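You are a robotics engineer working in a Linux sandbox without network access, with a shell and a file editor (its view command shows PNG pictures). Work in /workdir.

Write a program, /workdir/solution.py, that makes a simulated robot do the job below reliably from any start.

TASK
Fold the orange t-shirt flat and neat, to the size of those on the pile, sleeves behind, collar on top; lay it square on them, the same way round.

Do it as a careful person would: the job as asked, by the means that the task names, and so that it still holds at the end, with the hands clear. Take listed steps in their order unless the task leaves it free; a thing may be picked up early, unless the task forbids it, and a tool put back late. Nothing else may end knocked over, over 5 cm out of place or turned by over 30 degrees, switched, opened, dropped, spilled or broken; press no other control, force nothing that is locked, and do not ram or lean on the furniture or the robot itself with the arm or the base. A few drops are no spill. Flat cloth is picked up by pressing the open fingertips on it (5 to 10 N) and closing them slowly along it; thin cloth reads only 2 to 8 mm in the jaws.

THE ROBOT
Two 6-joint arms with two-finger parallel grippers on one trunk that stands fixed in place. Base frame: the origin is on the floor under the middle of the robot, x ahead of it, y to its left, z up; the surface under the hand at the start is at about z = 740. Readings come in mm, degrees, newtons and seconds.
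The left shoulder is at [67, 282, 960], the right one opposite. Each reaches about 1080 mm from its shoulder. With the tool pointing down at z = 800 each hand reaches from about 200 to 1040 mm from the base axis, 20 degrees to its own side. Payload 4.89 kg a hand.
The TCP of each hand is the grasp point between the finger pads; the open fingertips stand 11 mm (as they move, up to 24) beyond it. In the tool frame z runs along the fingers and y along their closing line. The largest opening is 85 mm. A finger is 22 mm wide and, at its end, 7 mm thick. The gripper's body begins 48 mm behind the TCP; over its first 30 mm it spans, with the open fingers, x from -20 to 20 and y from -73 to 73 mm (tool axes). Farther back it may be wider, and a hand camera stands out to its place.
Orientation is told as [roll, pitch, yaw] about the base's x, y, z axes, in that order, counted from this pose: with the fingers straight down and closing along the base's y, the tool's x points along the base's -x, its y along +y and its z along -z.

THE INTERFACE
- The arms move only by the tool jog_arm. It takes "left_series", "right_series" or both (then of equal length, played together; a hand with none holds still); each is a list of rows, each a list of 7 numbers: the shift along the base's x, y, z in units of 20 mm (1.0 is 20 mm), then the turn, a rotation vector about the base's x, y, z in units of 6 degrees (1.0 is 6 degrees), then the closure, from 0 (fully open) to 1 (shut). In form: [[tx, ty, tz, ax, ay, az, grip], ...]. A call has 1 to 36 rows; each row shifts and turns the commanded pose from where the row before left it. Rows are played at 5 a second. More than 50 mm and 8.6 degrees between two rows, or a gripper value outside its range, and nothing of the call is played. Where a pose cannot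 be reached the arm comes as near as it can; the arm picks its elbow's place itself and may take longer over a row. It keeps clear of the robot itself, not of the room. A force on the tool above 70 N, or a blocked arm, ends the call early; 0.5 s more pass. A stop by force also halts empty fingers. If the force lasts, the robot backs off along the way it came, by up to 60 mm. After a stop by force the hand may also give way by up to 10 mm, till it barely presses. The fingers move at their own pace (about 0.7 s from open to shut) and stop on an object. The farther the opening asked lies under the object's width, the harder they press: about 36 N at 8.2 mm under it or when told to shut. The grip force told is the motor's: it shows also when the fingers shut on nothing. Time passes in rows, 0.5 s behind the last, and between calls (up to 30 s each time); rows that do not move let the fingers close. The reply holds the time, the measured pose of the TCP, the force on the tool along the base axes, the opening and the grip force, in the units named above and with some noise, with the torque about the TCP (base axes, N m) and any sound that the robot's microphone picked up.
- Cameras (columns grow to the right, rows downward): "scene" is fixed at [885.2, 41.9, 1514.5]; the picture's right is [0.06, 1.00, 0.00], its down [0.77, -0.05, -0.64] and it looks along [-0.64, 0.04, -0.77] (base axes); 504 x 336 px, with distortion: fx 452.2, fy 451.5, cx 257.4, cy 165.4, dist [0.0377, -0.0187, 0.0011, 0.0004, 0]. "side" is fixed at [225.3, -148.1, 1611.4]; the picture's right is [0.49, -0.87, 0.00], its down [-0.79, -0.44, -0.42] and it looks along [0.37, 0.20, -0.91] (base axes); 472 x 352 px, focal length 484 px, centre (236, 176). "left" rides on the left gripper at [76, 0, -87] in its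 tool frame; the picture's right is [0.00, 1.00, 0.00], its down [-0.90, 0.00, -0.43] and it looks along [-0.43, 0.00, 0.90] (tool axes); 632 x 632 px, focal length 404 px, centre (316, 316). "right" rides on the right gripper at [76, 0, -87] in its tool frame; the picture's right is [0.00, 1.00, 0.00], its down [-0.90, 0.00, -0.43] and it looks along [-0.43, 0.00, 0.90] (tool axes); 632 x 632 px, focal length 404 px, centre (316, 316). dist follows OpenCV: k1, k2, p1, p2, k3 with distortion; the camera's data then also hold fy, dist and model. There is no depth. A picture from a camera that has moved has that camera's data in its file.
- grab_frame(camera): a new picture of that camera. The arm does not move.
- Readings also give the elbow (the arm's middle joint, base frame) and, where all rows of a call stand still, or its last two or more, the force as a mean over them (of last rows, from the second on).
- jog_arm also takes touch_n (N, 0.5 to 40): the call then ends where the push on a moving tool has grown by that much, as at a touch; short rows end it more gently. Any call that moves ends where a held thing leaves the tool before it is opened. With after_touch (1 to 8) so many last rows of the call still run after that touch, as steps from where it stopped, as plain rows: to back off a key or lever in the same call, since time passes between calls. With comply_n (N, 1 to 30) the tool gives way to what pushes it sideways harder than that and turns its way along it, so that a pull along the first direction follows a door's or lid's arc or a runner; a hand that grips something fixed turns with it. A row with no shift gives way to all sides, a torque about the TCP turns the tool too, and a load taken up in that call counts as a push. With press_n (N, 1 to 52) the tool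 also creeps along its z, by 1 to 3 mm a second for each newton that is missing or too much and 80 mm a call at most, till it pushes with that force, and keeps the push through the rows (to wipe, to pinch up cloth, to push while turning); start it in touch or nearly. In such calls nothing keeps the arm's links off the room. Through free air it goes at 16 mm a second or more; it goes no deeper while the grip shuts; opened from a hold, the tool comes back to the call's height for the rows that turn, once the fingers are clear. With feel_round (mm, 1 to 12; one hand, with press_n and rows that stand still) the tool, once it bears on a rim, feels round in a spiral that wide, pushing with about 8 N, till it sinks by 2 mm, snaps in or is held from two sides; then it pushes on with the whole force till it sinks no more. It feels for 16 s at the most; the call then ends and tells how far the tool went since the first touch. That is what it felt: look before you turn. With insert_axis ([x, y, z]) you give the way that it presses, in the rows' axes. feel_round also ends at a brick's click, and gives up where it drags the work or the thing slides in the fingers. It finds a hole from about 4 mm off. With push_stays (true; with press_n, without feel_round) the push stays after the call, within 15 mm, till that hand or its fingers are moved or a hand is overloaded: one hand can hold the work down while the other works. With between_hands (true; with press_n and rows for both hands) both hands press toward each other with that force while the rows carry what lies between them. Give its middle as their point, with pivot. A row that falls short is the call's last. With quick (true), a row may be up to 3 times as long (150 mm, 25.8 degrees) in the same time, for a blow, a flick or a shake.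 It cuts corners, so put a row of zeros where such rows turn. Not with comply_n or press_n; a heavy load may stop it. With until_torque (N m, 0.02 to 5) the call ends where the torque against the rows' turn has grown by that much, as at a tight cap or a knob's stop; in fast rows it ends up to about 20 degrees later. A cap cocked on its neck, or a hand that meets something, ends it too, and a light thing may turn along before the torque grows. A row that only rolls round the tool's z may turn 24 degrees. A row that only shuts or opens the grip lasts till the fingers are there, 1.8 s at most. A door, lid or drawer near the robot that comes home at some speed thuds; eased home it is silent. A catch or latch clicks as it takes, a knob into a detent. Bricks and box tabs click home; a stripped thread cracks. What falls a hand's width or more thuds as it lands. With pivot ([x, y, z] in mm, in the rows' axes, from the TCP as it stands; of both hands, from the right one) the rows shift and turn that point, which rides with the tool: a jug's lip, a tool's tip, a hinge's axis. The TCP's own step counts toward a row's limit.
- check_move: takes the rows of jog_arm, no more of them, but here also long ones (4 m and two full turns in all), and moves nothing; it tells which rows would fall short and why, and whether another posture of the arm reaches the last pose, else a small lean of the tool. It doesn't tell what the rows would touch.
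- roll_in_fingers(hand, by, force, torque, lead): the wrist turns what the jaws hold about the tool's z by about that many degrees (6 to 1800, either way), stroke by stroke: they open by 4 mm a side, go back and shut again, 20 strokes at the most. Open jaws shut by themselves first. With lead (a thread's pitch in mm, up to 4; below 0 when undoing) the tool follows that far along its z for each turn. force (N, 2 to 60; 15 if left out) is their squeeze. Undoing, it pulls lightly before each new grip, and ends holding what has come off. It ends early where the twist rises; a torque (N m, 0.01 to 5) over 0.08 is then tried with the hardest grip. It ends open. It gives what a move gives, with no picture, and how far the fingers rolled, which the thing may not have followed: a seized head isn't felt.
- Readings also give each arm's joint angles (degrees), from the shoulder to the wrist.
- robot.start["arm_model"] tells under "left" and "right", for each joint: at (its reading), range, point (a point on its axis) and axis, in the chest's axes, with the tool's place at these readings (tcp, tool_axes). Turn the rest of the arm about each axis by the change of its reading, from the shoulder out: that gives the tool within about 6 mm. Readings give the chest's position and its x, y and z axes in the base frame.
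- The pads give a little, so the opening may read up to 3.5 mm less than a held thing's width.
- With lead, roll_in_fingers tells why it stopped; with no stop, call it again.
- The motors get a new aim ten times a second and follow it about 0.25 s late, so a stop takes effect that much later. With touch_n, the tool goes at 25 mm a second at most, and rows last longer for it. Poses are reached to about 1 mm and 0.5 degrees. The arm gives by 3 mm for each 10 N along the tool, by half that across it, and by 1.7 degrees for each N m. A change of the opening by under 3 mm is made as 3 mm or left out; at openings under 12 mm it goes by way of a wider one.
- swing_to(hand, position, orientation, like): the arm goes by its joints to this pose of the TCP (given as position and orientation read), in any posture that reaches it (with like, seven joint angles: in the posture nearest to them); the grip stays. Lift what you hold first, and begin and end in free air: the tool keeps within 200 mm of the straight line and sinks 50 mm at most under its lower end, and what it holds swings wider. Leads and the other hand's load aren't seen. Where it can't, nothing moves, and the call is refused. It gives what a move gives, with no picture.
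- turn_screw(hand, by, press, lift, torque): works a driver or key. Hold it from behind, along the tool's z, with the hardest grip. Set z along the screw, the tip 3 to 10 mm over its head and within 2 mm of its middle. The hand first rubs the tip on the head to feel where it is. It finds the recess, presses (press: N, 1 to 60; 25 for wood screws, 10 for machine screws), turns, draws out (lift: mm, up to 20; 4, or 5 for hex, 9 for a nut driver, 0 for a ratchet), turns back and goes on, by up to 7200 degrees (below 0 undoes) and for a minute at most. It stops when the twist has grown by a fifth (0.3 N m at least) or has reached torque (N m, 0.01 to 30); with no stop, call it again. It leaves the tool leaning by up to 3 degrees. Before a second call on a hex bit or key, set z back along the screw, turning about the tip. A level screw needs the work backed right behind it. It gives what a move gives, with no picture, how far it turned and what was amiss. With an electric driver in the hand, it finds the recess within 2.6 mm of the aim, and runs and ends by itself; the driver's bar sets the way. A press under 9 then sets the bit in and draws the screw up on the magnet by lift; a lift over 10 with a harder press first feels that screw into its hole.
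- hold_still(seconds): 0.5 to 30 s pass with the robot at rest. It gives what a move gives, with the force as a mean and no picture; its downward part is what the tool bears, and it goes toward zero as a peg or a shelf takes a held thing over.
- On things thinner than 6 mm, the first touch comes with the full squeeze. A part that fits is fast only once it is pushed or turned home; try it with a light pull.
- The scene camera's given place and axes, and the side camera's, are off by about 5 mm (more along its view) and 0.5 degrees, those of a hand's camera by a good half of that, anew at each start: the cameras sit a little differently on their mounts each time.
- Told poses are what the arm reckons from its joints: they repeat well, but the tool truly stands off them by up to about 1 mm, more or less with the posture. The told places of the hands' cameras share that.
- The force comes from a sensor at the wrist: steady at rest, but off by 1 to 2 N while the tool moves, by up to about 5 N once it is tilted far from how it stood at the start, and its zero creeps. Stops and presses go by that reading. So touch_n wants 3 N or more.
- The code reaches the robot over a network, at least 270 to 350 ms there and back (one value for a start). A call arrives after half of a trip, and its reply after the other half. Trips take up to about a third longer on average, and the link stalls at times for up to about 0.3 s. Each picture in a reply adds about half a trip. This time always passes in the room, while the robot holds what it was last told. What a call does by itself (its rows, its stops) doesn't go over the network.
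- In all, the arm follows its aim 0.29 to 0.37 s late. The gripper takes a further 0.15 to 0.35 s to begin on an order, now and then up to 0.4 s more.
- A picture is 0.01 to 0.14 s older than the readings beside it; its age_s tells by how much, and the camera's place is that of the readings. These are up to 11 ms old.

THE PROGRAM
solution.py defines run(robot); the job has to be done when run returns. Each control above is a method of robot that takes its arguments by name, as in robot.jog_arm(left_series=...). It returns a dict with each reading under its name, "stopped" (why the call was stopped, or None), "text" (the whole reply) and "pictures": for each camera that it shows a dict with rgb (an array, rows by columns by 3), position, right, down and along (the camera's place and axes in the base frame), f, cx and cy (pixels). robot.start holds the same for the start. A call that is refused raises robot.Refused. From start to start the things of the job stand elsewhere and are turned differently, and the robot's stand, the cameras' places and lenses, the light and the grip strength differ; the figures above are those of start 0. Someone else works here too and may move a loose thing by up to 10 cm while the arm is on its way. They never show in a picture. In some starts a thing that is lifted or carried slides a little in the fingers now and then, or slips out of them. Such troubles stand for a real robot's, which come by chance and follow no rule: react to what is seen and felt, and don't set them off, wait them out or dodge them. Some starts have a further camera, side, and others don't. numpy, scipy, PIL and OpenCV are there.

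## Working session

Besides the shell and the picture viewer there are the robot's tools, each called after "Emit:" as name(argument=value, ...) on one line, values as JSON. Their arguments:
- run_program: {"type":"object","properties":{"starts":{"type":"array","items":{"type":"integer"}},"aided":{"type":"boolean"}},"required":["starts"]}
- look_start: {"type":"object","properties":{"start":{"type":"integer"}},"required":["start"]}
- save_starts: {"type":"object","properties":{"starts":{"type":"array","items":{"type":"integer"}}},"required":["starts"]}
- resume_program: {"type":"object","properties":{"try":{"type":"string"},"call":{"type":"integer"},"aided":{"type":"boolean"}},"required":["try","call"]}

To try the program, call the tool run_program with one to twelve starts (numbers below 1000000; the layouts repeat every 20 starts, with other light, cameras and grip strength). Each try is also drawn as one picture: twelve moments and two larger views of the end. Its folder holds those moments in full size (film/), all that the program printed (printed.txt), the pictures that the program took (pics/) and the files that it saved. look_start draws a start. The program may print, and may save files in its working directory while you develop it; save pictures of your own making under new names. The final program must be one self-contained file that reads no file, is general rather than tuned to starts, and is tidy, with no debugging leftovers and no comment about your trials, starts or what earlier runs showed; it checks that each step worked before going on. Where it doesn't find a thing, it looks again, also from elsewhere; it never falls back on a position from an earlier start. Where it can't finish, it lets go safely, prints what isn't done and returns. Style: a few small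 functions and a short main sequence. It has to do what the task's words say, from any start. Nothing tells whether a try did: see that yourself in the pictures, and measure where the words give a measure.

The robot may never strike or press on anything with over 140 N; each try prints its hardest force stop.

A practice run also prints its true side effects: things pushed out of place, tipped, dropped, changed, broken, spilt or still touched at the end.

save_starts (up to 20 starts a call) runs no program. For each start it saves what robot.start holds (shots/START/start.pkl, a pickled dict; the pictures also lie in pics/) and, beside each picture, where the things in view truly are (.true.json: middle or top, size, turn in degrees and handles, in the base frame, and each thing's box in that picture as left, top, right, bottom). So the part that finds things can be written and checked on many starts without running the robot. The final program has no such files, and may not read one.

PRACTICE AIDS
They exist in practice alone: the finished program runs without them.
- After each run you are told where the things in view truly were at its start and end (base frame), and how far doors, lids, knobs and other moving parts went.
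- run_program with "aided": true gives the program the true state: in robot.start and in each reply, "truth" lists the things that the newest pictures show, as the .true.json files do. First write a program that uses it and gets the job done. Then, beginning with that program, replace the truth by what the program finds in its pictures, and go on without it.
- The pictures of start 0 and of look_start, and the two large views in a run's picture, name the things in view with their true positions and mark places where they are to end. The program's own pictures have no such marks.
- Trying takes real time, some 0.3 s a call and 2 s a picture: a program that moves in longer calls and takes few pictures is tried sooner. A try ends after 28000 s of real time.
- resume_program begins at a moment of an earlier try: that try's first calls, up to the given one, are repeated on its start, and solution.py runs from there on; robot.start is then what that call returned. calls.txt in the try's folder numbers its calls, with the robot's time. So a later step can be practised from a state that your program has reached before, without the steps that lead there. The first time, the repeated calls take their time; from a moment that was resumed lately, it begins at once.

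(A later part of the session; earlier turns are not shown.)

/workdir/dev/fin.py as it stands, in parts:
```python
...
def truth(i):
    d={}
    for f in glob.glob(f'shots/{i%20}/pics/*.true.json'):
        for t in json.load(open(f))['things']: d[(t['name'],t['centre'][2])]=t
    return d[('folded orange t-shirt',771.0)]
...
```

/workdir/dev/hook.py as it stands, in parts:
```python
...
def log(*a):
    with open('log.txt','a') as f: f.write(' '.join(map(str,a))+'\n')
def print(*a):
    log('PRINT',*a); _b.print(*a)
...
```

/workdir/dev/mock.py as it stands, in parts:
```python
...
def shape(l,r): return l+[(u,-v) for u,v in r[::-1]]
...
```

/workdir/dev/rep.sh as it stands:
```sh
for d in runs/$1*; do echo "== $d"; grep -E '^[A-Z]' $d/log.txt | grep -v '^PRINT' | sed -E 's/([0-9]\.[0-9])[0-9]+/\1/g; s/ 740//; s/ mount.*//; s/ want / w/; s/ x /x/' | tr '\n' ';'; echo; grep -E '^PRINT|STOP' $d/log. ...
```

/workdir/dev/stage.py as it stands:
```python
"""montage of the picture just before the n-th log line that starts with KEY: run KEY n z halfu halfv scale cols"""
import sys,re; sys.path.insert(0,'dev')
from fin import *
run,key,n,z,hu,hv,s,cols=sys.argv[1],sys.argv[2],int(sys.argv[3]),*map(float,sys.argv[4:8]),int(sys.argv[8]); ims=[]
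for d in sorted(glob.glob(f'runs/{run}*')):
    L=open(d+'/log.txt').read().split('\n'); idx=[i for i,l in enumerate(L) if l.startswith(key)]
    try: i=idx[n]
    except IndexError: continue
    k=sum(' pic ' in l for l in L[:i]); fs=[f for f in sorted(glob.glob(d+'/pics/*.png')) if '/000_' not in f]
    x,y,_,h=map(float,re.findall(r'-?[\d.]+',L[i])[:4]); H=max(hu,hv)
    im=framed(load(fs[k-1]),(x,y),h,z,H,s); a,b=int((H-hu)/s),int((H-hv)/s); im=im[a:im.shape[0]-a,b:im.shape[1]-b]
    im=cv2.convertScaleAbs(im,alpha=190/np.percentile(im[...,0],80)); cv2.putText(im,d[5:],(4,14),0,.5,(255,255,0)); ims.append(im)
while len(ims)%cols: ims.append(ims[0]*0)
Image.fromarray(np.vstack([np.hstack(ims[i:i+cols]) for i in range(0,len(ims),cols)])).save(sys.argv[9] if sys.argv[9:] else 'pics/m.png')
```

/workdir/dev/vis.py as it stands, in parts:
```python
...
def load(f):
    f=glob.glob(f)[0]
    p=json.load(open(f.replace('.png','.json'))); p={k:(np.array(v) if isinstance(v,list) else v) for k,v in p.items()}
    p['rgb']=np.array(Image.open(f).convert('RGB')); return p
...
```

Emit:
run_program(starts=[22,24,34,32,30,31], aided=true)

```text
start 22: the program ran to its end; ended at 190 s after 63 calls; force stops 0; side effects: none; picture: runs/022_start22/film.png
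truly, at the start (base frame, mm): orange t-shirt middle [514.0, 40.0, 742.0], its own corners (two of the hem, then the upper outer ends) [[264.0, -155.0, 742.0], [245.0, 209.0, 743.0], [626.0, 321.0, 743.0], [655.0, -227.0, 743.0]], the middle of its top edge [738.0, 52.0, 742.0], 100% lying open; player knob middle [590.0, -305.0, 748.0], turned -90.0 degrees; player knob middle [660.0, -300.0, 748.0], turned -90.0 degrees; motor pulley middle [570.0, -365.0, 748.0], turned -90.0 degrees; idler wheel middle [565.0, -427.0, 746.0], turned -90.0 degrees; small platter middle [705.0, -435.0, 746.0], turned -80.0 degrees; folded orange t-shirt middle [428.0, 422.0, 771.0], turned -87.0 degrees; folded orange t-shirt middle [438.0, 428.0, 750.0], turned -90.0 degrees
truly, at the end (base frame, mm): orange t-shirt middle [509.0, 58.0, 745.0], its own corners (two of the hem, then the upper outer ends) [[269.0, -7.0, 757.0], [246.0, 206.0, 742.0], [630.0, 313.0, 742.0], [617.0, -35.0, 750.0]], the middle of its top edge [731.0, 40.0, 742.0], 81% lying open; folded orange t-shirt middle [428.0, 422.0, 771.0], turned -87.0 degrees; player knob middle [590.0, -305.0, 748.0], turned -90.0 degrees; motor pulley middle [570.0, -365.0, 748.0], turned -90.0 degrees; folded orange t-shirt middle [438.0, 428.0, 750.0], turned -90.0 degrees; idler wheel middle [565.0, -427.0, 746.0], turned -90.0 degrees; player knob middle [660.0, -300.0, 748.0], turned -90.0 degrees; single adapter middle [560.0, -500.0, 746.0], turned -90.0 degrees; small platter middle [705.0, -435.0, 746.0], turned -80.0 degrees
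Not done: the shirt lies folded in the wrong place

start 24: the program crashed; ended at 369 s after 115 calls; force stops 0; side effects: none; picture: runs/022_start24/film.png
truly, at the start (base frame, mm): orange t-shirt middle [514.0, 40.0, 742.0], its own corners (two of the hem, then the upper outer ends) [[264.0, -155.0, 742.0], [245.0, 209.0, 743.0], [626.0, 321.0, 743.0], [655.0, -227.0, 743.0]], the middle of its top edge [738.0, 52.0, 742.0], 100% lying open; player knob middle [590.0, -305.0, 748.0], turned -90.0 degrees; folded orange t-shirt middle [390.0, 402.0, 771.0], turned -78.0 degrees; player knob middle [660.0, -300.0, 748.0], turned -90.0 degrees; folded orange t-shirt middle [401.0, 414.0, 750.0], turned -81.0 degrees; motor pulley middle [570.0, -365.0, 748.0], turned -90.0 degrees; idler wheel middle [565.0, -427.0, 746.0], turned -90.0 degrees
truly, at the end (base frame, mm): orange t-shirt middle [370.0, 378.0, 798.0], its own corners (two of the hem, then the upper outer ends) [[352.0, 278.0, 742.0], [503.0, 373.0, 793.0], [397.0, 417.0, 782.0], [397.0, 354.0, 804.0]], the middle of its top edge [494.0, 418.0, 783.0], 27% lying open; folded orange t-shirt middle [390.0, 402.0, 771.0], turned -78.0 degrees; player knob middle [590.0, -305.0, 748.0], turned -90.0 degrees; folded orange t-shirt middle [401.0, 414.0, 750.0], turned -81.0 degrees; motor pulley middle [570.0, -365.0, 748.0], turned -90.0 degrees; idler wheel middle [565.0, -427.0, 746.0], turned -90.0 degrees; player knob middle [660.0, -300.0, 748.0], turned -90.0 degrees; single adapter middle [560.0, -500.0, 746.0], turned -90.0 degrees; small platter middle [705.0, -435.0, 746.0], turned -80.0 degrees
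Traceback (most recent call last):
  File "solution.py", line 591, in run
    def run(robot): _run(_Spy(robot))
                    ~~~~^^^^^^^^^^^^^
  File "solution.py", line 528, in run
    check_result(eye, pile, top)
    ~~~~~~~~~~~~^^^^^^^^^^^^^^^^
  File "solution.py", line 542, in check_result
    try: _check(eye,pile,top)
         ~~~~~~^^^^^^^^^^^^^^
  File "solution.py", line 509, in check_result
    if max(overhang, laid.size_gap(pile)) > TOLERANCE:
                     ^^^^^^^^^^^^^
AttributeError: 'Patch' object has no attribute 'size_gap'

start 34: the program crashed; ended at 284 s after 90 calls; force stops 0; side effects: none; picture: runs/022_start34/film.png
truly, at the start (base frame, mm): orange t-shirt middle [514.0, 40.0, 742.0], its own corners (two of the hem, then the upper outer ends) [[264.0, -155.0, 742.0], [245.0, 209.0, 743.0], [626.0, 321.0, 743.0], [655.0, -227.0, 743.0]], the middle of its top edge [738.0, 52.0, 742.0], 100% lying open; player knob middle [660.0, -300.0, 748.0], turned -90.0 degrees; player knob middle [590.0, -305.0, 748.0], turned -90.0 degrees; motor pulley middle [570.0, -365.0, 748.0], turned -90.0 degrees; small platter middle [705.0, -435.0, 746.0], turned -80.0 degrees; idler wheel middle [565.0, -427.0, 746.0], turned -90.0 degrees; single adapter middle [560.0, -500.0, 746.0], turned -90.0 degrees; folded orange t-shirt middle [368.0, 379.0, 771.0], turned -82.0 degrees
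truly, at the end (base frame, mm): orange t-shirt middle [587.0, 58.0, 750.0], its own corners (two of the hem, then the upper outer ends) [[569.0, 184.0, 745.0], [491.0, 140.0, 746.0], [627.0, 104.0, 750.0], [537.0, 51.0, 750.0]], the middle of its top edge [531.0, 163.0, 742.0], 28% lying open; folded orange t-shirt middle [368.0, 379.0, 771.0], turned -82.0 degrees; folded orange t-shirt middle [379.0, 389.0, 750.0], turned -85.0 degrees; player knob middle [590.0, -305.0, 748.0], turned -90.0 degrees; motor pulley middle [570.0, -365.0, 748.0], turned -90.0 degrees; idler wheel middle [565.0, -427.0, 746.0], turned -90.0 degrees; player knob middle [660.0, -300.0, 748.0], turned -90.0 degrees; single adapter middle [560.0, -500.0, 746.0], turned -90.0 degrees; small platter middle [705.0, -435.0, 746.0], turned -80.0 degrees
Traceback (most recent call last):
  File "solution.py", line 591, in run
    def run(robot): _run(_Spy(robot))
                    ~~~~^^^^^^^^^^^^^
  File "solution.py", line 527, in run
    pile = lay_on_pile(arms, eye, pack, pile, top)
  File "solution.py", line 499, in lay_on_pile
    if pack.size_gap(pile) > 2 * TOLERANCE:
       ^^^^^^^^^^^^^
AttributeError: 'Patch' object has no attribute 'size_gap'

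start 32: the program ran to its end; ended at 195 s after 66 calls; force stops 0; side effects: none; picture: runs/022_start32/film.png
truly, at the start (base frame, mm): orange t-shirt middle [564.0, 40.0, 742.0], its own corners (two of the hem, then the upper outer ends) [[314.0, -155.0, 742.0], [295.0, 209.0, 743.0], [676.0, 321.0, 743.0], [705.0, -227.0, 743.0]], the middle of its top edge [788.0, 52.0, 742.0], 100% lying open; folded orange t-shirt middle [419.0, 415.0, 771.0], turned -95.0 degrees; folded orange t-shirt middle [428.0, 413.0, 750.0], turned -98.0 degrees; player knob middle [640.0, -305.0, 748.0], turned -90.0 degrees; motor pulley middle [620.0, -365.0, 748.0], turned -90.0 degrees; player knob middle [710.0, -300.0, 748.0], turned -90.0 degrees; idler wheel middle [615.0, -427.0, 746.0], turned -90.0 degrees; single adapter middle [610.0, -500.0, 746.0], turned -90.0 degrees; small platter middle [755.0, -435.0, 746.0], turned -80.0 degrees
truly, at the end (base frame, mm): orange t-shirt middle [562.0, 14.0, 744.0], its own corners (two of the hem, then the upper outer ends) [[311.0, -78.0, 758.0], [344.0, 23.0, 756.0], [674.0, 264.0, 741.0], [677.0, 38.0, 752.0]], the middle of its top edge [786.0, 0.0, 742.0], 75% lying open; folded orange t-shirt middle [419.0, 415.0, 771.0], turned -95.0 degrees; folded orange t-shirt middle [428.0, 413.0, 750.0], turned -98.0 degrees
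Not done: a move fell short (out of reach)

start 30: the program crashed; ended at 330 s after 102 calls; force stops 0; side effects: none; picture: runs/022_start30/film.png
truly, at the start (base frame, mm): orange t-shirt middle [514.0, 41.0, 742.0], its own corners (two of the hem, then the upper outer ends) [[264.0, -155.0, 742.0], [245.0, 209.0, 743.0], [626.0, 322.0, 743.0], [655.0, -227.0, 743.0]], the middle of its top edge [738.0, 52.0, 742.0], 100% lying open; player knob middle [660.0, -300.0, 748.0], turned -90.0 degrees; player knob middle [590.0, -305.0, 748.0], turned -90.0 degrees; motor pulley middle [570.0, -365.0, 748.0], turned -90.0 degrees; idler wheel middle [565.0, -427.0, 746.0], turned -90.0 degrees; small platter middle [705.0, -435.0, 746.0], turned -80.0 degrees; folded orange t-shirt middle [379.0, 394.0, 771.0], turned -85.0 degrees; folded orange t-shirt middle [391.0, 401.0, 750.0], turned -88.0 degrees; single adapter middle [560.0, -500.0, 746.0], turned -90.0 degrees
truly, at the end (base frame, mm): orange t-shirt middle [372.0, 394.0, 793.0], its own corners (two of the hem, then the upper outer ends) [[488.0, 442.0, 792.0], [498.0, 360.0, 798.0], [395.0, 441.0, 790.0], [364.0, 357.0, 794.0]], the middle of its top edge [487.0, 398.0, 788.0], 28% lying open; folded orange t-shirt middle [379.0, 394.0, 771.0], turned -85.0 degrees; player knob middle [590.0, -305.0, 748.0], turned -90.0 degrees; folded orange t-shirt middle [391.0, 401.0, 750.0], turned -88.0 degrees; motor pulley middle [570.0, -365.0, 748.0], turned -90.0 degrees; idler wheel middle [565.0, -427.0, 746.0], turned -90.0 degrees; player knob middle [660.0, -300.0, 748.0], turned -90.0 degrees; single adapter middle [560.0, -500.0, 746.0], turned -90.0 degrees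; small platter middle [705.0, -435.0, 746.0], turned -80.0 degrees
Traceback (most recent call last):
  File "solution.py", line 591, in run
    def run(robot): _run(_Spy(robot))
                    ~~~~^^^^^^^^^^^^^
  File "solution.py", line 528, in run
    check_result(eye, pile, top)
    ~~~~~~~~~~~~^^^^^^^^^^^^^^^^
  File "solution.py", line 542, in check_result
    try: _check(eye,pile,top)
         ~~~~~~^^^^^^^^^^^^^^
  File "solution.py", line 509, in check_result
    if max(overhang, laid.size_gap(pile)) > TOLERANCE:
                     ^^^^^^^^^^^^^
AttributeError: 'Patch' object has no attribute 'size_gap'

start 31: the program crashed; ended at 331 s after 104 calls; force stops 0; side effects: none; picture: runs/022_start31/film.png
truly, at the start (base frame, mm): orange t-shirt middle [514.0, 40.0, 742.0], its own corners (two of the hem, then the upper outer ends) [[264.0, -155.0, 742.0], [245.0, 209.0, 743.0], [626.0, 321.0, 743.0], [655.0, -227.0, 743.0]], the middle of its top edge [738.0, 52.0, 742.0], 100% lying open; player knob middle [590.0, -305.0, 748.0], turned -90.0 degrees; player knob middle [660.0, -300.0, 748.0], turned -90.0 degrees; motor pulley middle [570.0, -365.0, 748.0], turned -90.0 degrees; folded orange t-shirt middle [381.0, 402.0, 771.0], turned -81.0 degrees; folded orange t-shirt middle [393.0, 414.0, 750.0], turned -84.0 degrees; idler wheel middle [565.0, -427.0, 746.0], turned -90.0 degrees; small platter middle [705.0, -435.0, 746.0], turned -80.0 degrees; single adapter middle [560.0, -500.0, 746.0], turned -90.0 degrees
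truly, at the end (base frame, mm): orange t-shirt middle [376.0, 405.0, 792.0], its own corners (two of the hem, then the upper outer ends) [[484.0, 453.0, 799.0], [503.0, 355.0, 803.0], [393.0, 445.0, 788.0], [362.0, 370.0, 790.0]], the middle of its top edge [484.0, 418.0, 788.0], 29% lying open; folded orange t-shirt middle [381.0, 402.0, 771.0], turned -81.0 degrees; player knob middle [590.0, -305.0, 748.0], turned -90.0 degrees; folded orange t-shirt middle [393.0, 414.0, 750.0], turned -84.0 degrees; motor pulley middle [570.0, -365.0, 748.0], turned -90.0 degrees; idler wheel middle [565.0, -427.0, 746.0], turned -90.0 degrees; player knob middle [660.0, -300.0, 748.0], turned -90.0 degrees; single adapter middle [560.0, -500.0, 746.0], turned -90.0 degrees; small platter middle [705.0, -435.0, 746.0], turned -80.0 degrees
Traceback (most recent call last):
  File "solution.py", line 591, in run
    def run(robot): _run(_Spy(robot))
                    ~~~~^^^^^^^^^^^^^
  File "solution.py", line 528, in run
    check_result(eye, pile, top)
    ~~~~~~~~~~~~^^^^^^^^^^^^^^^^
  File "solution.py", line 542, in check_result
    try: _check(eye,pile,top)
         ~~~~~~^^^^^^^^^^^^^^
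  File "solution.py", line 509, in check_result
    if max(overhang, laid.size_gap(pile)) > TOLERANCE:
                     ^^^^^^^^^^^^^
AttributeError: 'Patch' object has no attribute 'size_gap'
```

```bash
cd /workdir; bash dev/rep.sh 022 | grep -v '^|'; python3 dev/fin.py 022 3 1.0
```

```text
== runs/022_start22
SLIP (1, 'left', 7);SIDE (499 82) 2.5 498x468;SIDE (497 107) 2.0 497x415;
PRINT Not done: the shirt lies folded in the wrong place
 c (509 58 745) top 772.0 own (269 -7 757) (246 206 742) (630 313 742) (617 -35 750) neck (731 40 742)
== runs/022_start24
SIDE (497 124) 2.8 500x382;SIDE (499 45) 4.0 499x220;SLIP (3, 'right', 6);CROSS (475 50) 5.8 496x218;CROSS (600 59) 9.8 257x223;PACK (598 60) 9.5 256x222;PACK (581 66) 131.2 257x221;LAY (389 402) 10.8 242x217;LAID (389 392) 10.6 254x231;
 c (370 378 798) top 826.0 own (352 278 742) (503 373 793) (397 417 782) (397 354 804) neck (494 418 783)
== runs/022_start30
SIDE (497 120) 2.8 497x386;SIDE (500 37) 3.8 495x215;CROSS (620 46) 3.0 249x214;PACK (620 45) 3.0 251x212;PACK (604 50) 128.5 248x212;LAY (378 392) 3.5 239x214;LAID (383 394) 3.2 245x219;
82 pinch/lay_on_pile t=262.6 r=660 l (609 171 766) (8 -4 -142) F(0 0 3) w47.9 g0 | r (486 72 766) (-8 -4 39) F(1 -0 3) w45.6 g1 STOP stopped in row 10 (left hand): the held thing left the tool; the commanded pose is now the measured one
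 c (372 394 793) top 816.0 own (488 442 792) (498 360 798) (395 441 790) (364 357 794) neck (487 398 788)
== runs/022_start31
SIDE (497 124) 2.5 498x385;SIDE (499 43) 3.0 498x223;CROSS (620 50) 2.5 252x220;PACK (619 47) 2.8 254x220;PACK (602 49) 128.2 252x222;LAY (382 400) 7.6 240x215;LAID (386 403) 5.1 240x222;
 c (376 405 792) top 814.0 own (484 453 799) (503 355 803) (393 445 788) (362 370 790) neck (484 418 788)
== runs/022_start32
SIDE (547 117) 3.2 501x392;DRAW (550 64) 3.0 501x394;SLIP (2, 'left', 10);
PRINT Not done: a move fell short (out of reach)
 c (565 12 744) top 760.0 own (313 -83 758) (299 156 742) (682 264 742) (680 32 752) neck (789 -7 742)
== runs/022_start34
SIDE (496 120) 3.2 501x387;SIDE (500 35) 3.8 498x215;CROSS (620 46) 4.2 253x215;PACK (619 47) 4.2 253x215;PACK (604 55) 129.8 252x214;LAY (368 379) 7.3 239x214;SLIP (4, None, 3);LAY (584 65) 118.8 239x214;
 c (587 58 750) top 770.0 own (569 184 745) (491 140 746) (627 104 750) (537 51 750) neck (531 163 742)
022_start22 size 225 x 200 edges beyond pile: fold -9 collar -10 right -8 left -8
022_start24 size 252 x 230 edges beyond pile: fold 6 collar 2 right 16 left -0
022_start30 size 246 x 221 edges beyond pile: fold -2 collar 4 right -2 left 8
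022_start31 size 250 x 232 edges beyond pile: fold -2 collar 8 right 4 left 12
022_start32 size 225 x 201 edges beyond pile: fold -10 collar -9 right -6 left -8
022_start34 size 224 x 200 edges beyond pile: fold -10 collar -10 right -8 left -8
```

View /workdir/pics/m.png

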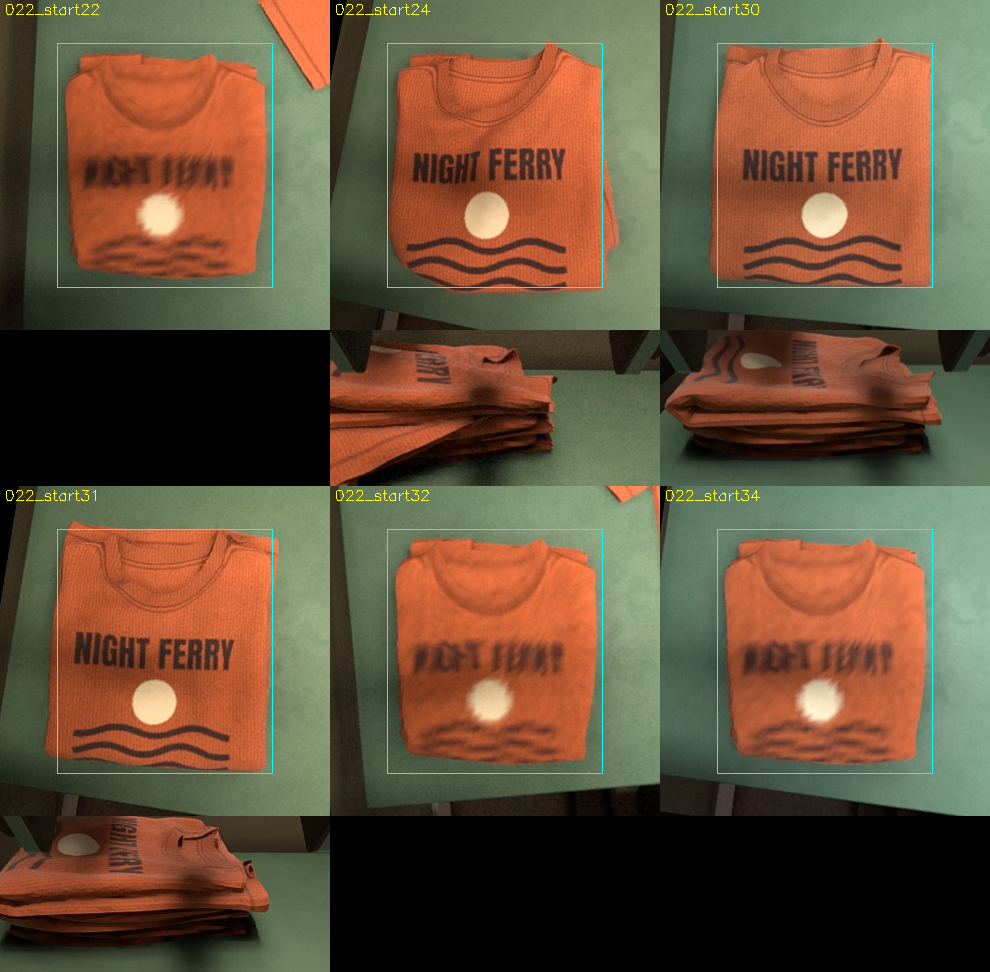

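```bash
cd /workdir && bash dev/rep.sh 022 | grep -E '^(==|\|)'; python3 dev/stage.py 02[02] PACK -1 752 140 125 1.2 6 pics/a.png; python3 - <<'E'
import sys,re; sys.path.insert(0,'dev')
from vis import *
ims=[]
for d in ('022_start24','022_start30','022_start31'):
    R=sorted(f for f in glob.glob(f'runs/{d}/pics/*_right.png') if '/000_' not in f)
    r=R[0]; fs=sorted(glob.glob(f'runs/{d}/pics/*.png')); l=fs[fs.index(r)-1]
    for f in (l,r): ims.append(cv2.convertScaleAbs(cv2.resize(load(f)['rgb'][130:550,106:526],(208,208),interpolation=cv2.INTER_AREA),alpha=1.3))
A=np.array(Image.open('pics/a.png')); B=np.hstack(ims); w=min(A.shape[1],B.shape[1])
Image.fromarray(np.vstack([A[:,:w],B[:,:w]])).save('pics/m.png')
# hem corners relative to the neck, on the table before the pinch and at the end
for d in sorted(glob.glob('runs/01[69]*')+glob.glob('runs/02[02]*')):
    L=open(d+'/log.txt').read().split('\n'); P=[i for i,l in enumerate(L) if l.startswith('PACK')]
    if not P: continue
    def rel(l,h):
        n=np.array(re.findall(r'-?\d+',l.split('own')[1]),float).reshape(-1,3); e=np.array([np.cos(np.radians(h)),np.sin(np.radians(h))]); return ((n[:2,:2]-n[4,:2])@e).round().astype(int)
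    o=[]
    for i in (P[0],P[-1]):
        h=float(re.findall(r'-?[\d.]+',L[i])[3]); o.append(rel([l for l in L[:i] if 'truth' in l][-1],h))
    from fin import truth
    o.append(rel([l for l in L if 'truth' in l][-1],truth(int(d.split('start')[1]))['yaw']+90)); print(d[5:],*o)
E
```

```text
== runs/022_start22
| 2.9 4.9 | 4.0 4.0 > 4.0 4.3 
== runs/022_start24
| 2.8 3.7 > 2.8 3.7 | 3.2 2.8 > 3.2 2.8 | 7.6 6.4 | 5.5 7.1 > 5.5 6.4 | 7.1 8.1 > 6.4 7.1 
== runs/022_start30
| 3.1 4.8 > 3.1 4.1 | 4.4 4.4 > 4.4 4.4 | 7.1 6.8 > 6.8 6.8 | 8.2 8.8  pinch 8.2 8.8 > 7.1 7.5 
== runs/022_start31
| 2.9 3.9 > 2.9 3.9 | 5.7 3.1 > 5.2 3.1 | 7.3 7.3 > 6.8 6.8 | 9.1 8.1 > 8.1 7.3 
== runs/022_start32
| 4.0 5.1 > 4.0 5.1 | 4.8 4.0 
== runs/022_start34
| 3.2 3.2 > 2.8 3.2 | 3.2 3.2 > 3.2 2.8 | 6.0 7.2 > 5.6 6.8 | 8.0 8.4 
016_start21 [15 18] [16 17] [ 22 -49]
016_start22 [22 18] [22 18] [33 32]
016_start24 [23 23] [24 23] [31 27]
016_start25 [15 21] [15 21] [22 38]
016_start33 [22 22] [22 22] [31 41]
016_start37 [16 17] [16 17] [ 31 -56]
019_start20 [ 4 -1] [6 0] [15 11]
019_start21 [1 0] [2 0] [18 14]
019_start26 [9 4] [9 4] [21 12]
019_start32 [9 5] [10  4] [13 17]
019_start33 [3 4] [2 4] [21 20]
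019_start37 [5 6] [5 6] [15 18]
020_start22 [ -5 -10] [-6 -9] [7 7]
020_start23 [-8 -6] [-8 -7] [ 4 12]
020_start25 [-7 -6] [-6 -6] [12 10]
020_start27 [-8 -5] [-8 -4] [ 2 14]
020_start28 [-4 -4] [-3 -3] [11 16]
020_start29 [-3 -9] [-3 -9] [12  4]
022_start24 [-159  -14] [-159  -15] [-168   -1]
022_start30 [-8 -8] [-9 -8] [5 8]
022_start31 [-6 -4] [-5 -4] [5 9]
022_start34 [-3 -4] [-3 -4] [ 41 -43]
```

View /workdir/pics/m.png

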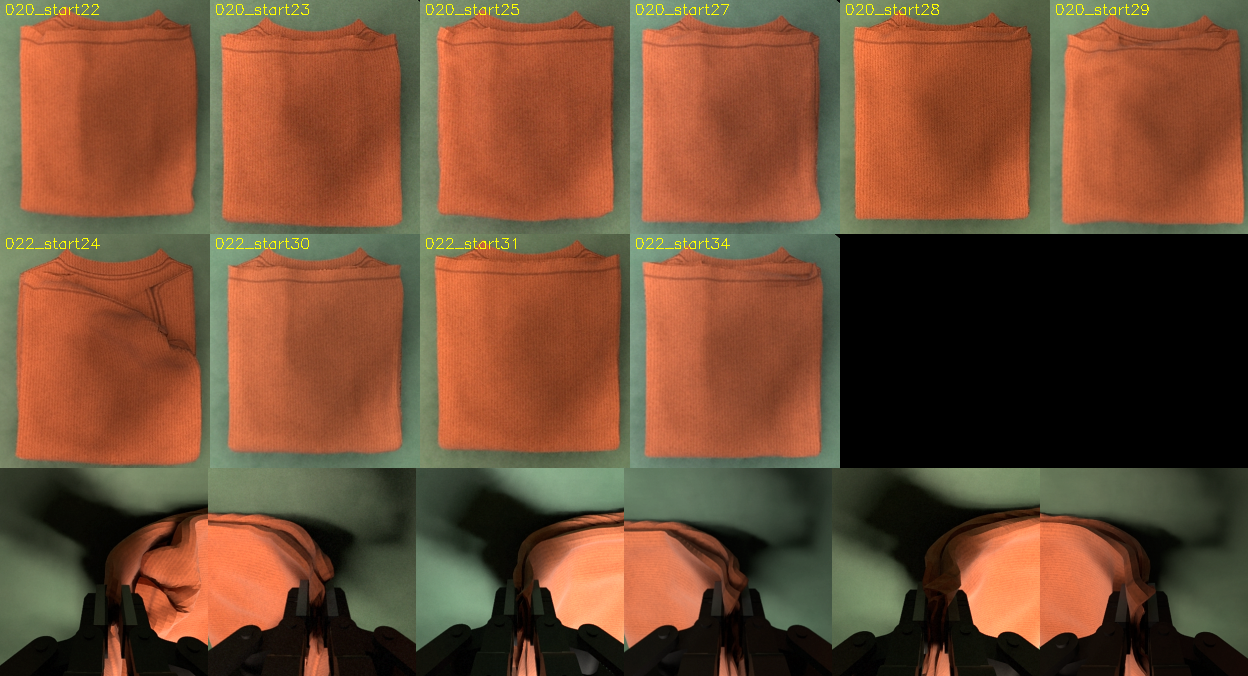

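```bash
cd /workdir; wc -l dev/main.py dev/part2.py; cat dev/main.py
```

```text
  309 dev/main.py
  223 dev/part2.py
  532 total
"""Fold the orange t-shirt, which lies face down, and lay it face up on the pile.

Lengths are in mm and angles in degrees. In a garment's frame, u runs towards
the collar, v to the left of that and z up from what the garment lies on.
"""
import re
from contextlib import suppress

import cv2
import numpy as np
from scipy.spatial.transform import Rotation

SIDE = {"left": 1, "right": -1}
OTHER = {"left": "right", "right": "left"}
TABLE_Z = 740
OPEN = 85
SHOULDER = np.array([67, 282])
REACH = 820  # from the shoulder to the farthest edge of cloth that upright fingers can pinch
CAMERA_ON_HAND = np.array([-76, 0, 87])
SEARCH_SPOTS = [(520, 0), (520, 250), (520, -250), (680, 200), (680, -200)]
PACK_LEVEL = TABLE_Z + 12  # the pack is the folded shirt while it lies on the table
PACK_BITE = 62
PINCH_TILT = 18
QUARTER_ARC = [(np.cos(angle), np.sin(angle)) for angle in np.radians(range(0, 91, 10))]
TRIES = 3
TOLERANCE = 25


class Failed(Exception):
    """A step of the job did not work."""


# ---------------------------------------------------------------- geometry

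def rotation(roll=0, pitch=0, yaw=0):
    return Rotation.from_euler("xyz", [roll, pitch, yaw], degrees=True)


def wrap(angle, period=360):
    return (angle + period / 2) % period - period / 2


def bearing(vector):
    return np.degrees(np.arctan2(vector[..., 1], vector[..., 0]))


class Frame:
    """A place and a heading on a level surface."""

    def __init__(self, place, heading=0, level=TABLE_Z):
        self.origin, self.heading = np.array([place[0], place[1], level], float), heading
        self.axes = rotation(yaw=heading)

    def at(self, u, v, z=0):
        return self.origin + self.axes.apply([u, v, z])

    def moved(self, u=0, v=0, turn=0):
        return Frame(self.at(u, v), self.heading + turn, self.origin[2])

    def local(self, points):
        return self.axes.inv().apply(points - self.origin)[..., :2]

    def tips(self, u, v, z, opening, yaw=0, lean=0, tilt=0):
        """The hand's pose with its fingertips here, the wrist leaning to -v and tilted to +u."""
        turn = self.axes * rotation(lean, tilt) * rotation(yaw=yaw)
        beyond_tcp = np.sqrt(57 ** 2 - (opening / 2 - 5.7) ** 2) - 33  # the fingers swing on links
        return self.at(u, v, z) + turn.apply([0, 0, beyond_tcp]), turn, opening


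# ------------------------------------------------------------------ motion

class Arms:
    """Moves the hands. A step maps each hand that moves to (position, rotation, opening)."""

    def __init__(self, robot):
        self.robot, self.state = robot, robot.start
        self.opening = dict.fromkeys(SIDE, OPEN)

    def pose(self, hand):
        return (np.array(self.state[hand + "_position"], float),
                rotation(*self.state[hand + "_orientation"]), self.opening[hand])

    def distance_to(self, step):
        return max(np.linalg.norm(self.pose(hand)[0] - step[hand][0]) for hand in step)

    def shifted(self, shift, opening):
        """The step that takes both hands by the shift from where they are."""
        return {hand: (self.pose(hand)[0] + shift, self.pose(hand)[1], opening) for hand in SIDE}

    def rows(self, steps, stride):
        """Each hand's rows for the steps, and for each row the number of its step."""
        now = {hand: self.pose(hand) for hand in steps[0]}
        rows, numbers = {hand: [] for hand in now}, []
        for number, step in enumerate(steps):
            shift = {h: step[h][0] - now[h][0] for h in now}
            turn = {h: (step[h][1] * now[h][1].inv()).as_rotvec(degrees=True) for h in now}
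            count = 1 + int(max(max(np.linalg.norm(shift[h]) / stride, np.linalg.norm(turn[h]) / 8) for h in now))
            for h in now:
                row = np.r_[shift[h] / 20 / count, turn[h] / 6 / count, 1 - step[h][2] / OPEN]
                rows[h] += [row.tolist()] * count
            numbers += [number] * count
            now = step
        return rows, numbers

    def move(self, steps, stride=40, **options):
        """Go through the steps, also where cloth only shifts in the fingers; tell whether the hands got there."""
        rows, numbers = self.rows(steps, stride)
        for first in range(0, len(numbers), 36):
            part = {hand: rows[hand][first:first + 36] for hand in rows}
            self.state = self.robot.jog_arm(**{hand + "_series": part[hand] for hand in part}, **options)
            self.opening.update({hand: OPEN * (1 - part[hand][-1][6]) for hand in part})
            if self.state["stopped"]:
                slip = re.search(r"row (\d+).*left the tool", self.state["stopped"])
                if not (slip and self.holding()):
                    return False
                rest = steps[numbers[first + int(slip[1]) - 1]:]
                return self.move(rest[:1] * 3 + rest, stride, **options)
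        return self.distance_to(steps[-1]) < 25

    def go(self, steps, stride=40, **options):
        if not self.move(steps, stride, **options):
            raise Failed("a move fell short (%s)" % (self.state["stopped"] or "out of reach"))

    @staticmethod
    def aside(step):
        """The same poses drawn up and apart, each hand to its own side."""
        return {hand: (np.array([place[0], 260 * SIDE[hand], TABLE_Z + 250]), turn, opening)
                for hand, (place, turn, opening) in step.items()}

    def approach(self, step):
        """From the parked pose, come down on the step from above."""
        above = {hand: (place + [0, 0, 70], turn, opening) for hand, (place, turn, opening) in step.items()}
        self.go([self.aside(step), above, step])

    def park(self):
        now = {hand: self.pose(hand) for hand in SIDE}
        raised = {hand: (np.r_[place[:2], max(place[2], TABLE_Z + 150)], turn, opening)
                  for hand, (place, turn, opening) in now.items()}
        home = {hand: (np.array([450, 0, 0]), rotation(), OPEN) for hand in SIDE}
        self.go([raised, self.aside(now), self.aside(home)])

    def holding(self):
        """Whether neither hand has shut on nothing."""
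        return all(self.state[hand + "_width"] > 1 for hand in SIDE)


# ------------------------------------------------------------------ vision

def onto_level(picture, pixels, level):
    """Where the rays through these pixels meet a level plane."""
    slopes = (np.atleast_2d(pixels) + 0.5 - [picture["cx"], picture["cy"]]) / picture["f"]
    rays = picture["along"] + slopes @ np.array([picture["right"], picture["down"]])
    return picture["position"] + rays * (level - picture["position"][2]) / rays[:, 2:]


def to_pixels(picture, points):
    rays = (points - picture["position"]) @ np.transpose([picture["right"], picture["down"], picture["along"]])
    return np.float32(picture["f"] * rays[..., :2] / rays[..., 2:] + [picture["cx"], picture["cy"]] - 0.5)


def orange_in(picture):
    red, green, _ = cv2.split(cv2.GaussianBlur(picture["rgb"].astype(np.float32), (3, 3), 0))
    return ((red > 1.4 * green) & (red > green + 20)).astype(np.uint8)


def sample(image, picture, points):
    """What an image made from the picture shows at a grid of points."""
    return cv2.remap(image, to_pixels(picture, points), None, cv2.INTER_LINEAR).ravel()


def free_view(picture, tcp, turn):
    """The mask of what is neither at the picture's rim nor behind the open fingers."""
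    free = np.zeros(picture["rgb"].shape[:2], bool)
    free[2:-2, 2:-2] = True
    for side in (-1, 1):
        column, row = to_pixels(picture, tcp + turn.apply([-12, 41 * side, -12])).astype(int)
        free[row - 8:, column - 20 * side::side] = False
    return free


class Patch:
    """An orange region of a picture, laid onto a level plane, with the box that fits its edges."""

    def __init__(self, picture, orange, pixels, level, heading):
        self.picture = picture
        self.whole = picture["free"][pixels[:, 1], pixels[:, 0]].all()
        self.outline = onto_level(picture, pixels, level)
        moments = cv2.moments(self.outline[:, :2].astype(np.float32))
        self.area = moments["m00"]
        self.centre = np.array([moments["m10"] / self.area, moments["m01"] / self.area, level])
        printed = np.argwhere(cv2.fillPoly(np.zeros_like(orange), [pixels], 1) > orange)[:, ::-1]
        has_motif = len(printed) > 0.015 * cv2.contourArea(pixels)
        self.motif = onto_level(picture, printed, level).mean(axis=0) if has_motif else None
        self.fit_box(heading)

    def fit_box(self, rough_heading):
        """Square the box with the outline's straight stretches, as near to this heading as that allows."""
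        chords = bearing(np.roll(self.outline, len(self.outline) // 16, axis=0) - self.outline)
        headings = rough_heading + np.arange(-45, 45, 0.25)
        votes = np.exp(-(wrap(chords - headings[:, None], 90) / 6) ** 2).sum(axis=1)
        frame = Frame(self.centre, headings[votes.argmax()])
        points = frame.local(self.outline)
        self.frame = frame.moved(*(points.min(axis=0) + points.max(axis=0)) / 2)
        self.length, self.width = np.ptp(points, axis=0)

    def edge(self, frame, v):
        """The least u that the cloth has at this v of the frame."""
        points = frame.local(self.outline)
        off = abs(points[:, 1] - v)
        return points[off < off.min() + 4, 0].min()


class Eye:
    """Finds garments with the hand cameras; begins and ends each look with the hands parked."""

    def __init__(self, arms):
        self.arms = arms
        self.mount_error = {hand: np.zeros(3) for hand in SIDE}

    @staticmethod
    def hand_for(frame):
        return "left" if frame.origin[1] > -100 else "right"

    def picture(self, hand):
        picture = self.arms.robot.grab_frame(camera=hand)["pictures"][hand]
        tcp, turn, _ = self.arms.pose(hand)
        return dict(picture, free=free_view(picture, tcp, turn), hand_turn=turn,
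                    position=picture["position"] + turn.apply(self.mount_error[hand]))

    def sees_cloth(self, points):
        """Whether either hand, from where it is, sees cloth at several of these points."""
        return any(sample(orange_in(p), p, np.array([points])).mean() > 0.15 for p in map(self.picture, SIDE))

    def look(self, frame, level, close=False, yaw=0, shift=(0, 0, 0)):
        """The garments seen from high over the frame, or from closer and straight above it."""
        hand = self.hand_for(frame)
        turn = rotation(0, 11, -90 * SIDE[hand]) if close else rotation(0, 5, -yaw * SIDE[hand])
        camera = Frame(frame.origin + shift, yaw).at(*((0, 0, 460) if close else (-95, 0, 640)))
        self.arms.move([{hand: (camera - turn.apply(CAMERA_ON_HAND), turn, OPEN)}] * 4)
        picture = self.picture(hand)
        self.arms.park()
        orange = orange_in(picture)
        contours, _ = cv2.findContours(orange, cv2.RETR_EXTERNAL, cv2.CHAIN_APPROX_NONE)
        return [Patch(picture, orange, contour[:, 0], level, frame.heading)
                for contour in contours if cv2.contourArea(contour) > 1500]

    def find(self, frame, level=TABLE_Z + 3, **view):
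        """The garment at or near the frame, seen whole; looks again from elsewhere if need be."""
        aim = frame
        for u, v in [(80, 0), (-80, 0), (0, -80), (0, 0)]:
            near = [p for p in self.look(aim, level, **view) if np.linalg.norm(frame.local(p.centre)) < 170]
            patch = max(near, key=lambda p: p.area, default=None)
            if patch and patch.whole:
                return patch
            aim = patch.frame if patch else frame.moved(u, v)
        raise Failed("no whole garment is seen near x = %.0f, y = %.0f" % tuple(frame.origin[:2]))

    def calibrate(self, shirt):
        """Find how far the camera sits off its told place: the shirt must show in one place from all sides."""
        equations, places = [], []
        for view in ({"yaw": 177}, {"shift": (0, 110, 0)}, {"shift": (0, -40, 0)}):
            patch = self.find(shirt.frame, **view)
            ray = patch.centre - patch.picture["position"]
            effect = np.c_[np.eye(2), -ray[:2] / ray[2]] @ patch.picture["hand_turn"].as_matrix()
            equations.append(np.c_[np.eye(2), -effect])
            places.append(patch.centre[:2])
        solution = np.linalg.lstsq(np.vstack(equations), np.hstack(places), rcond=None)[0]
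        if np.linalg.norm(solution[2:]) < 20:  # anything more means that the shirt was moved meanwhile
            self.mount_error[self.hand_for(shirt.frame)] += solution[2:]


def search(eye, what, fits):
    """Look over the table until a garment fits the description."""
    for spot in SEARCH_SPOTS:
        found = [patch for patch in eye.look(Frame(spot), TABLE_Z) if fits(patch)]
        if found:
            return max(found, key=lambda patch: patch.area).frame
    raise Failed(what + " is nowhere to be seen")


def find_shirt(eye):
    """The spread shirt, headed to its collar: the hem is the one edge that runs along its box."""
    shirt = eye.find(search(eye, "a face-down t-shirt", lambda p: p.motif is None and p.area > 300 ** 2))
    eye.calibrate(shirt)
    shirt = eye.find(shirt.frame)
    turns = [shirt.frame.moved(turn=turn) for turn in (0, 90, 180, 270)]
    depths = [frame.local(shirt.outline)[:, 0] for frame in turns]
    shirt.fit_box(wrap(turns[np.argmax([np.sum(u < u.min() + 12) for u in depths])].heading))
    return shirt


def top_level(views):
    """The level at which two views of a garment show the same pattern."""
    grid = np.mgrid[-70:70, -70:70, :1].T[0] + np.mean([view.centre for view in views], axis=0)

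    def likeness(height):
        return np.corrcoef([sample(v.picture["rgb"][..., 1], v.picture, grid + [0, 0, height]) for v in views])[0, 1]

    return TABLE_Z + max(range(150), key=likeness)


def find_pile(eye):
    """The pile's top shirt, headed from its motif to its collar, and the level of its top."""
    frame = search(eye, "the pile", lambda p: p.motif is not None and p.area > 160 ** 2)
    pile = eye.find(frame.moved(v=-30 * np.sign(frame.origin[1])), close=True)
    if pile.motif is None:
        raise Failed("the pile's motif cannot be made out")
    top = top_level([eye.find(pile.frame, TABLE_Z, close=True, shift=(x, 0, 0)) for x in (-60, 60)])
    return eye.find(Frame(pile.centre, bearing(pile.centre - pile.motif)), top - 10, close=True), top
```

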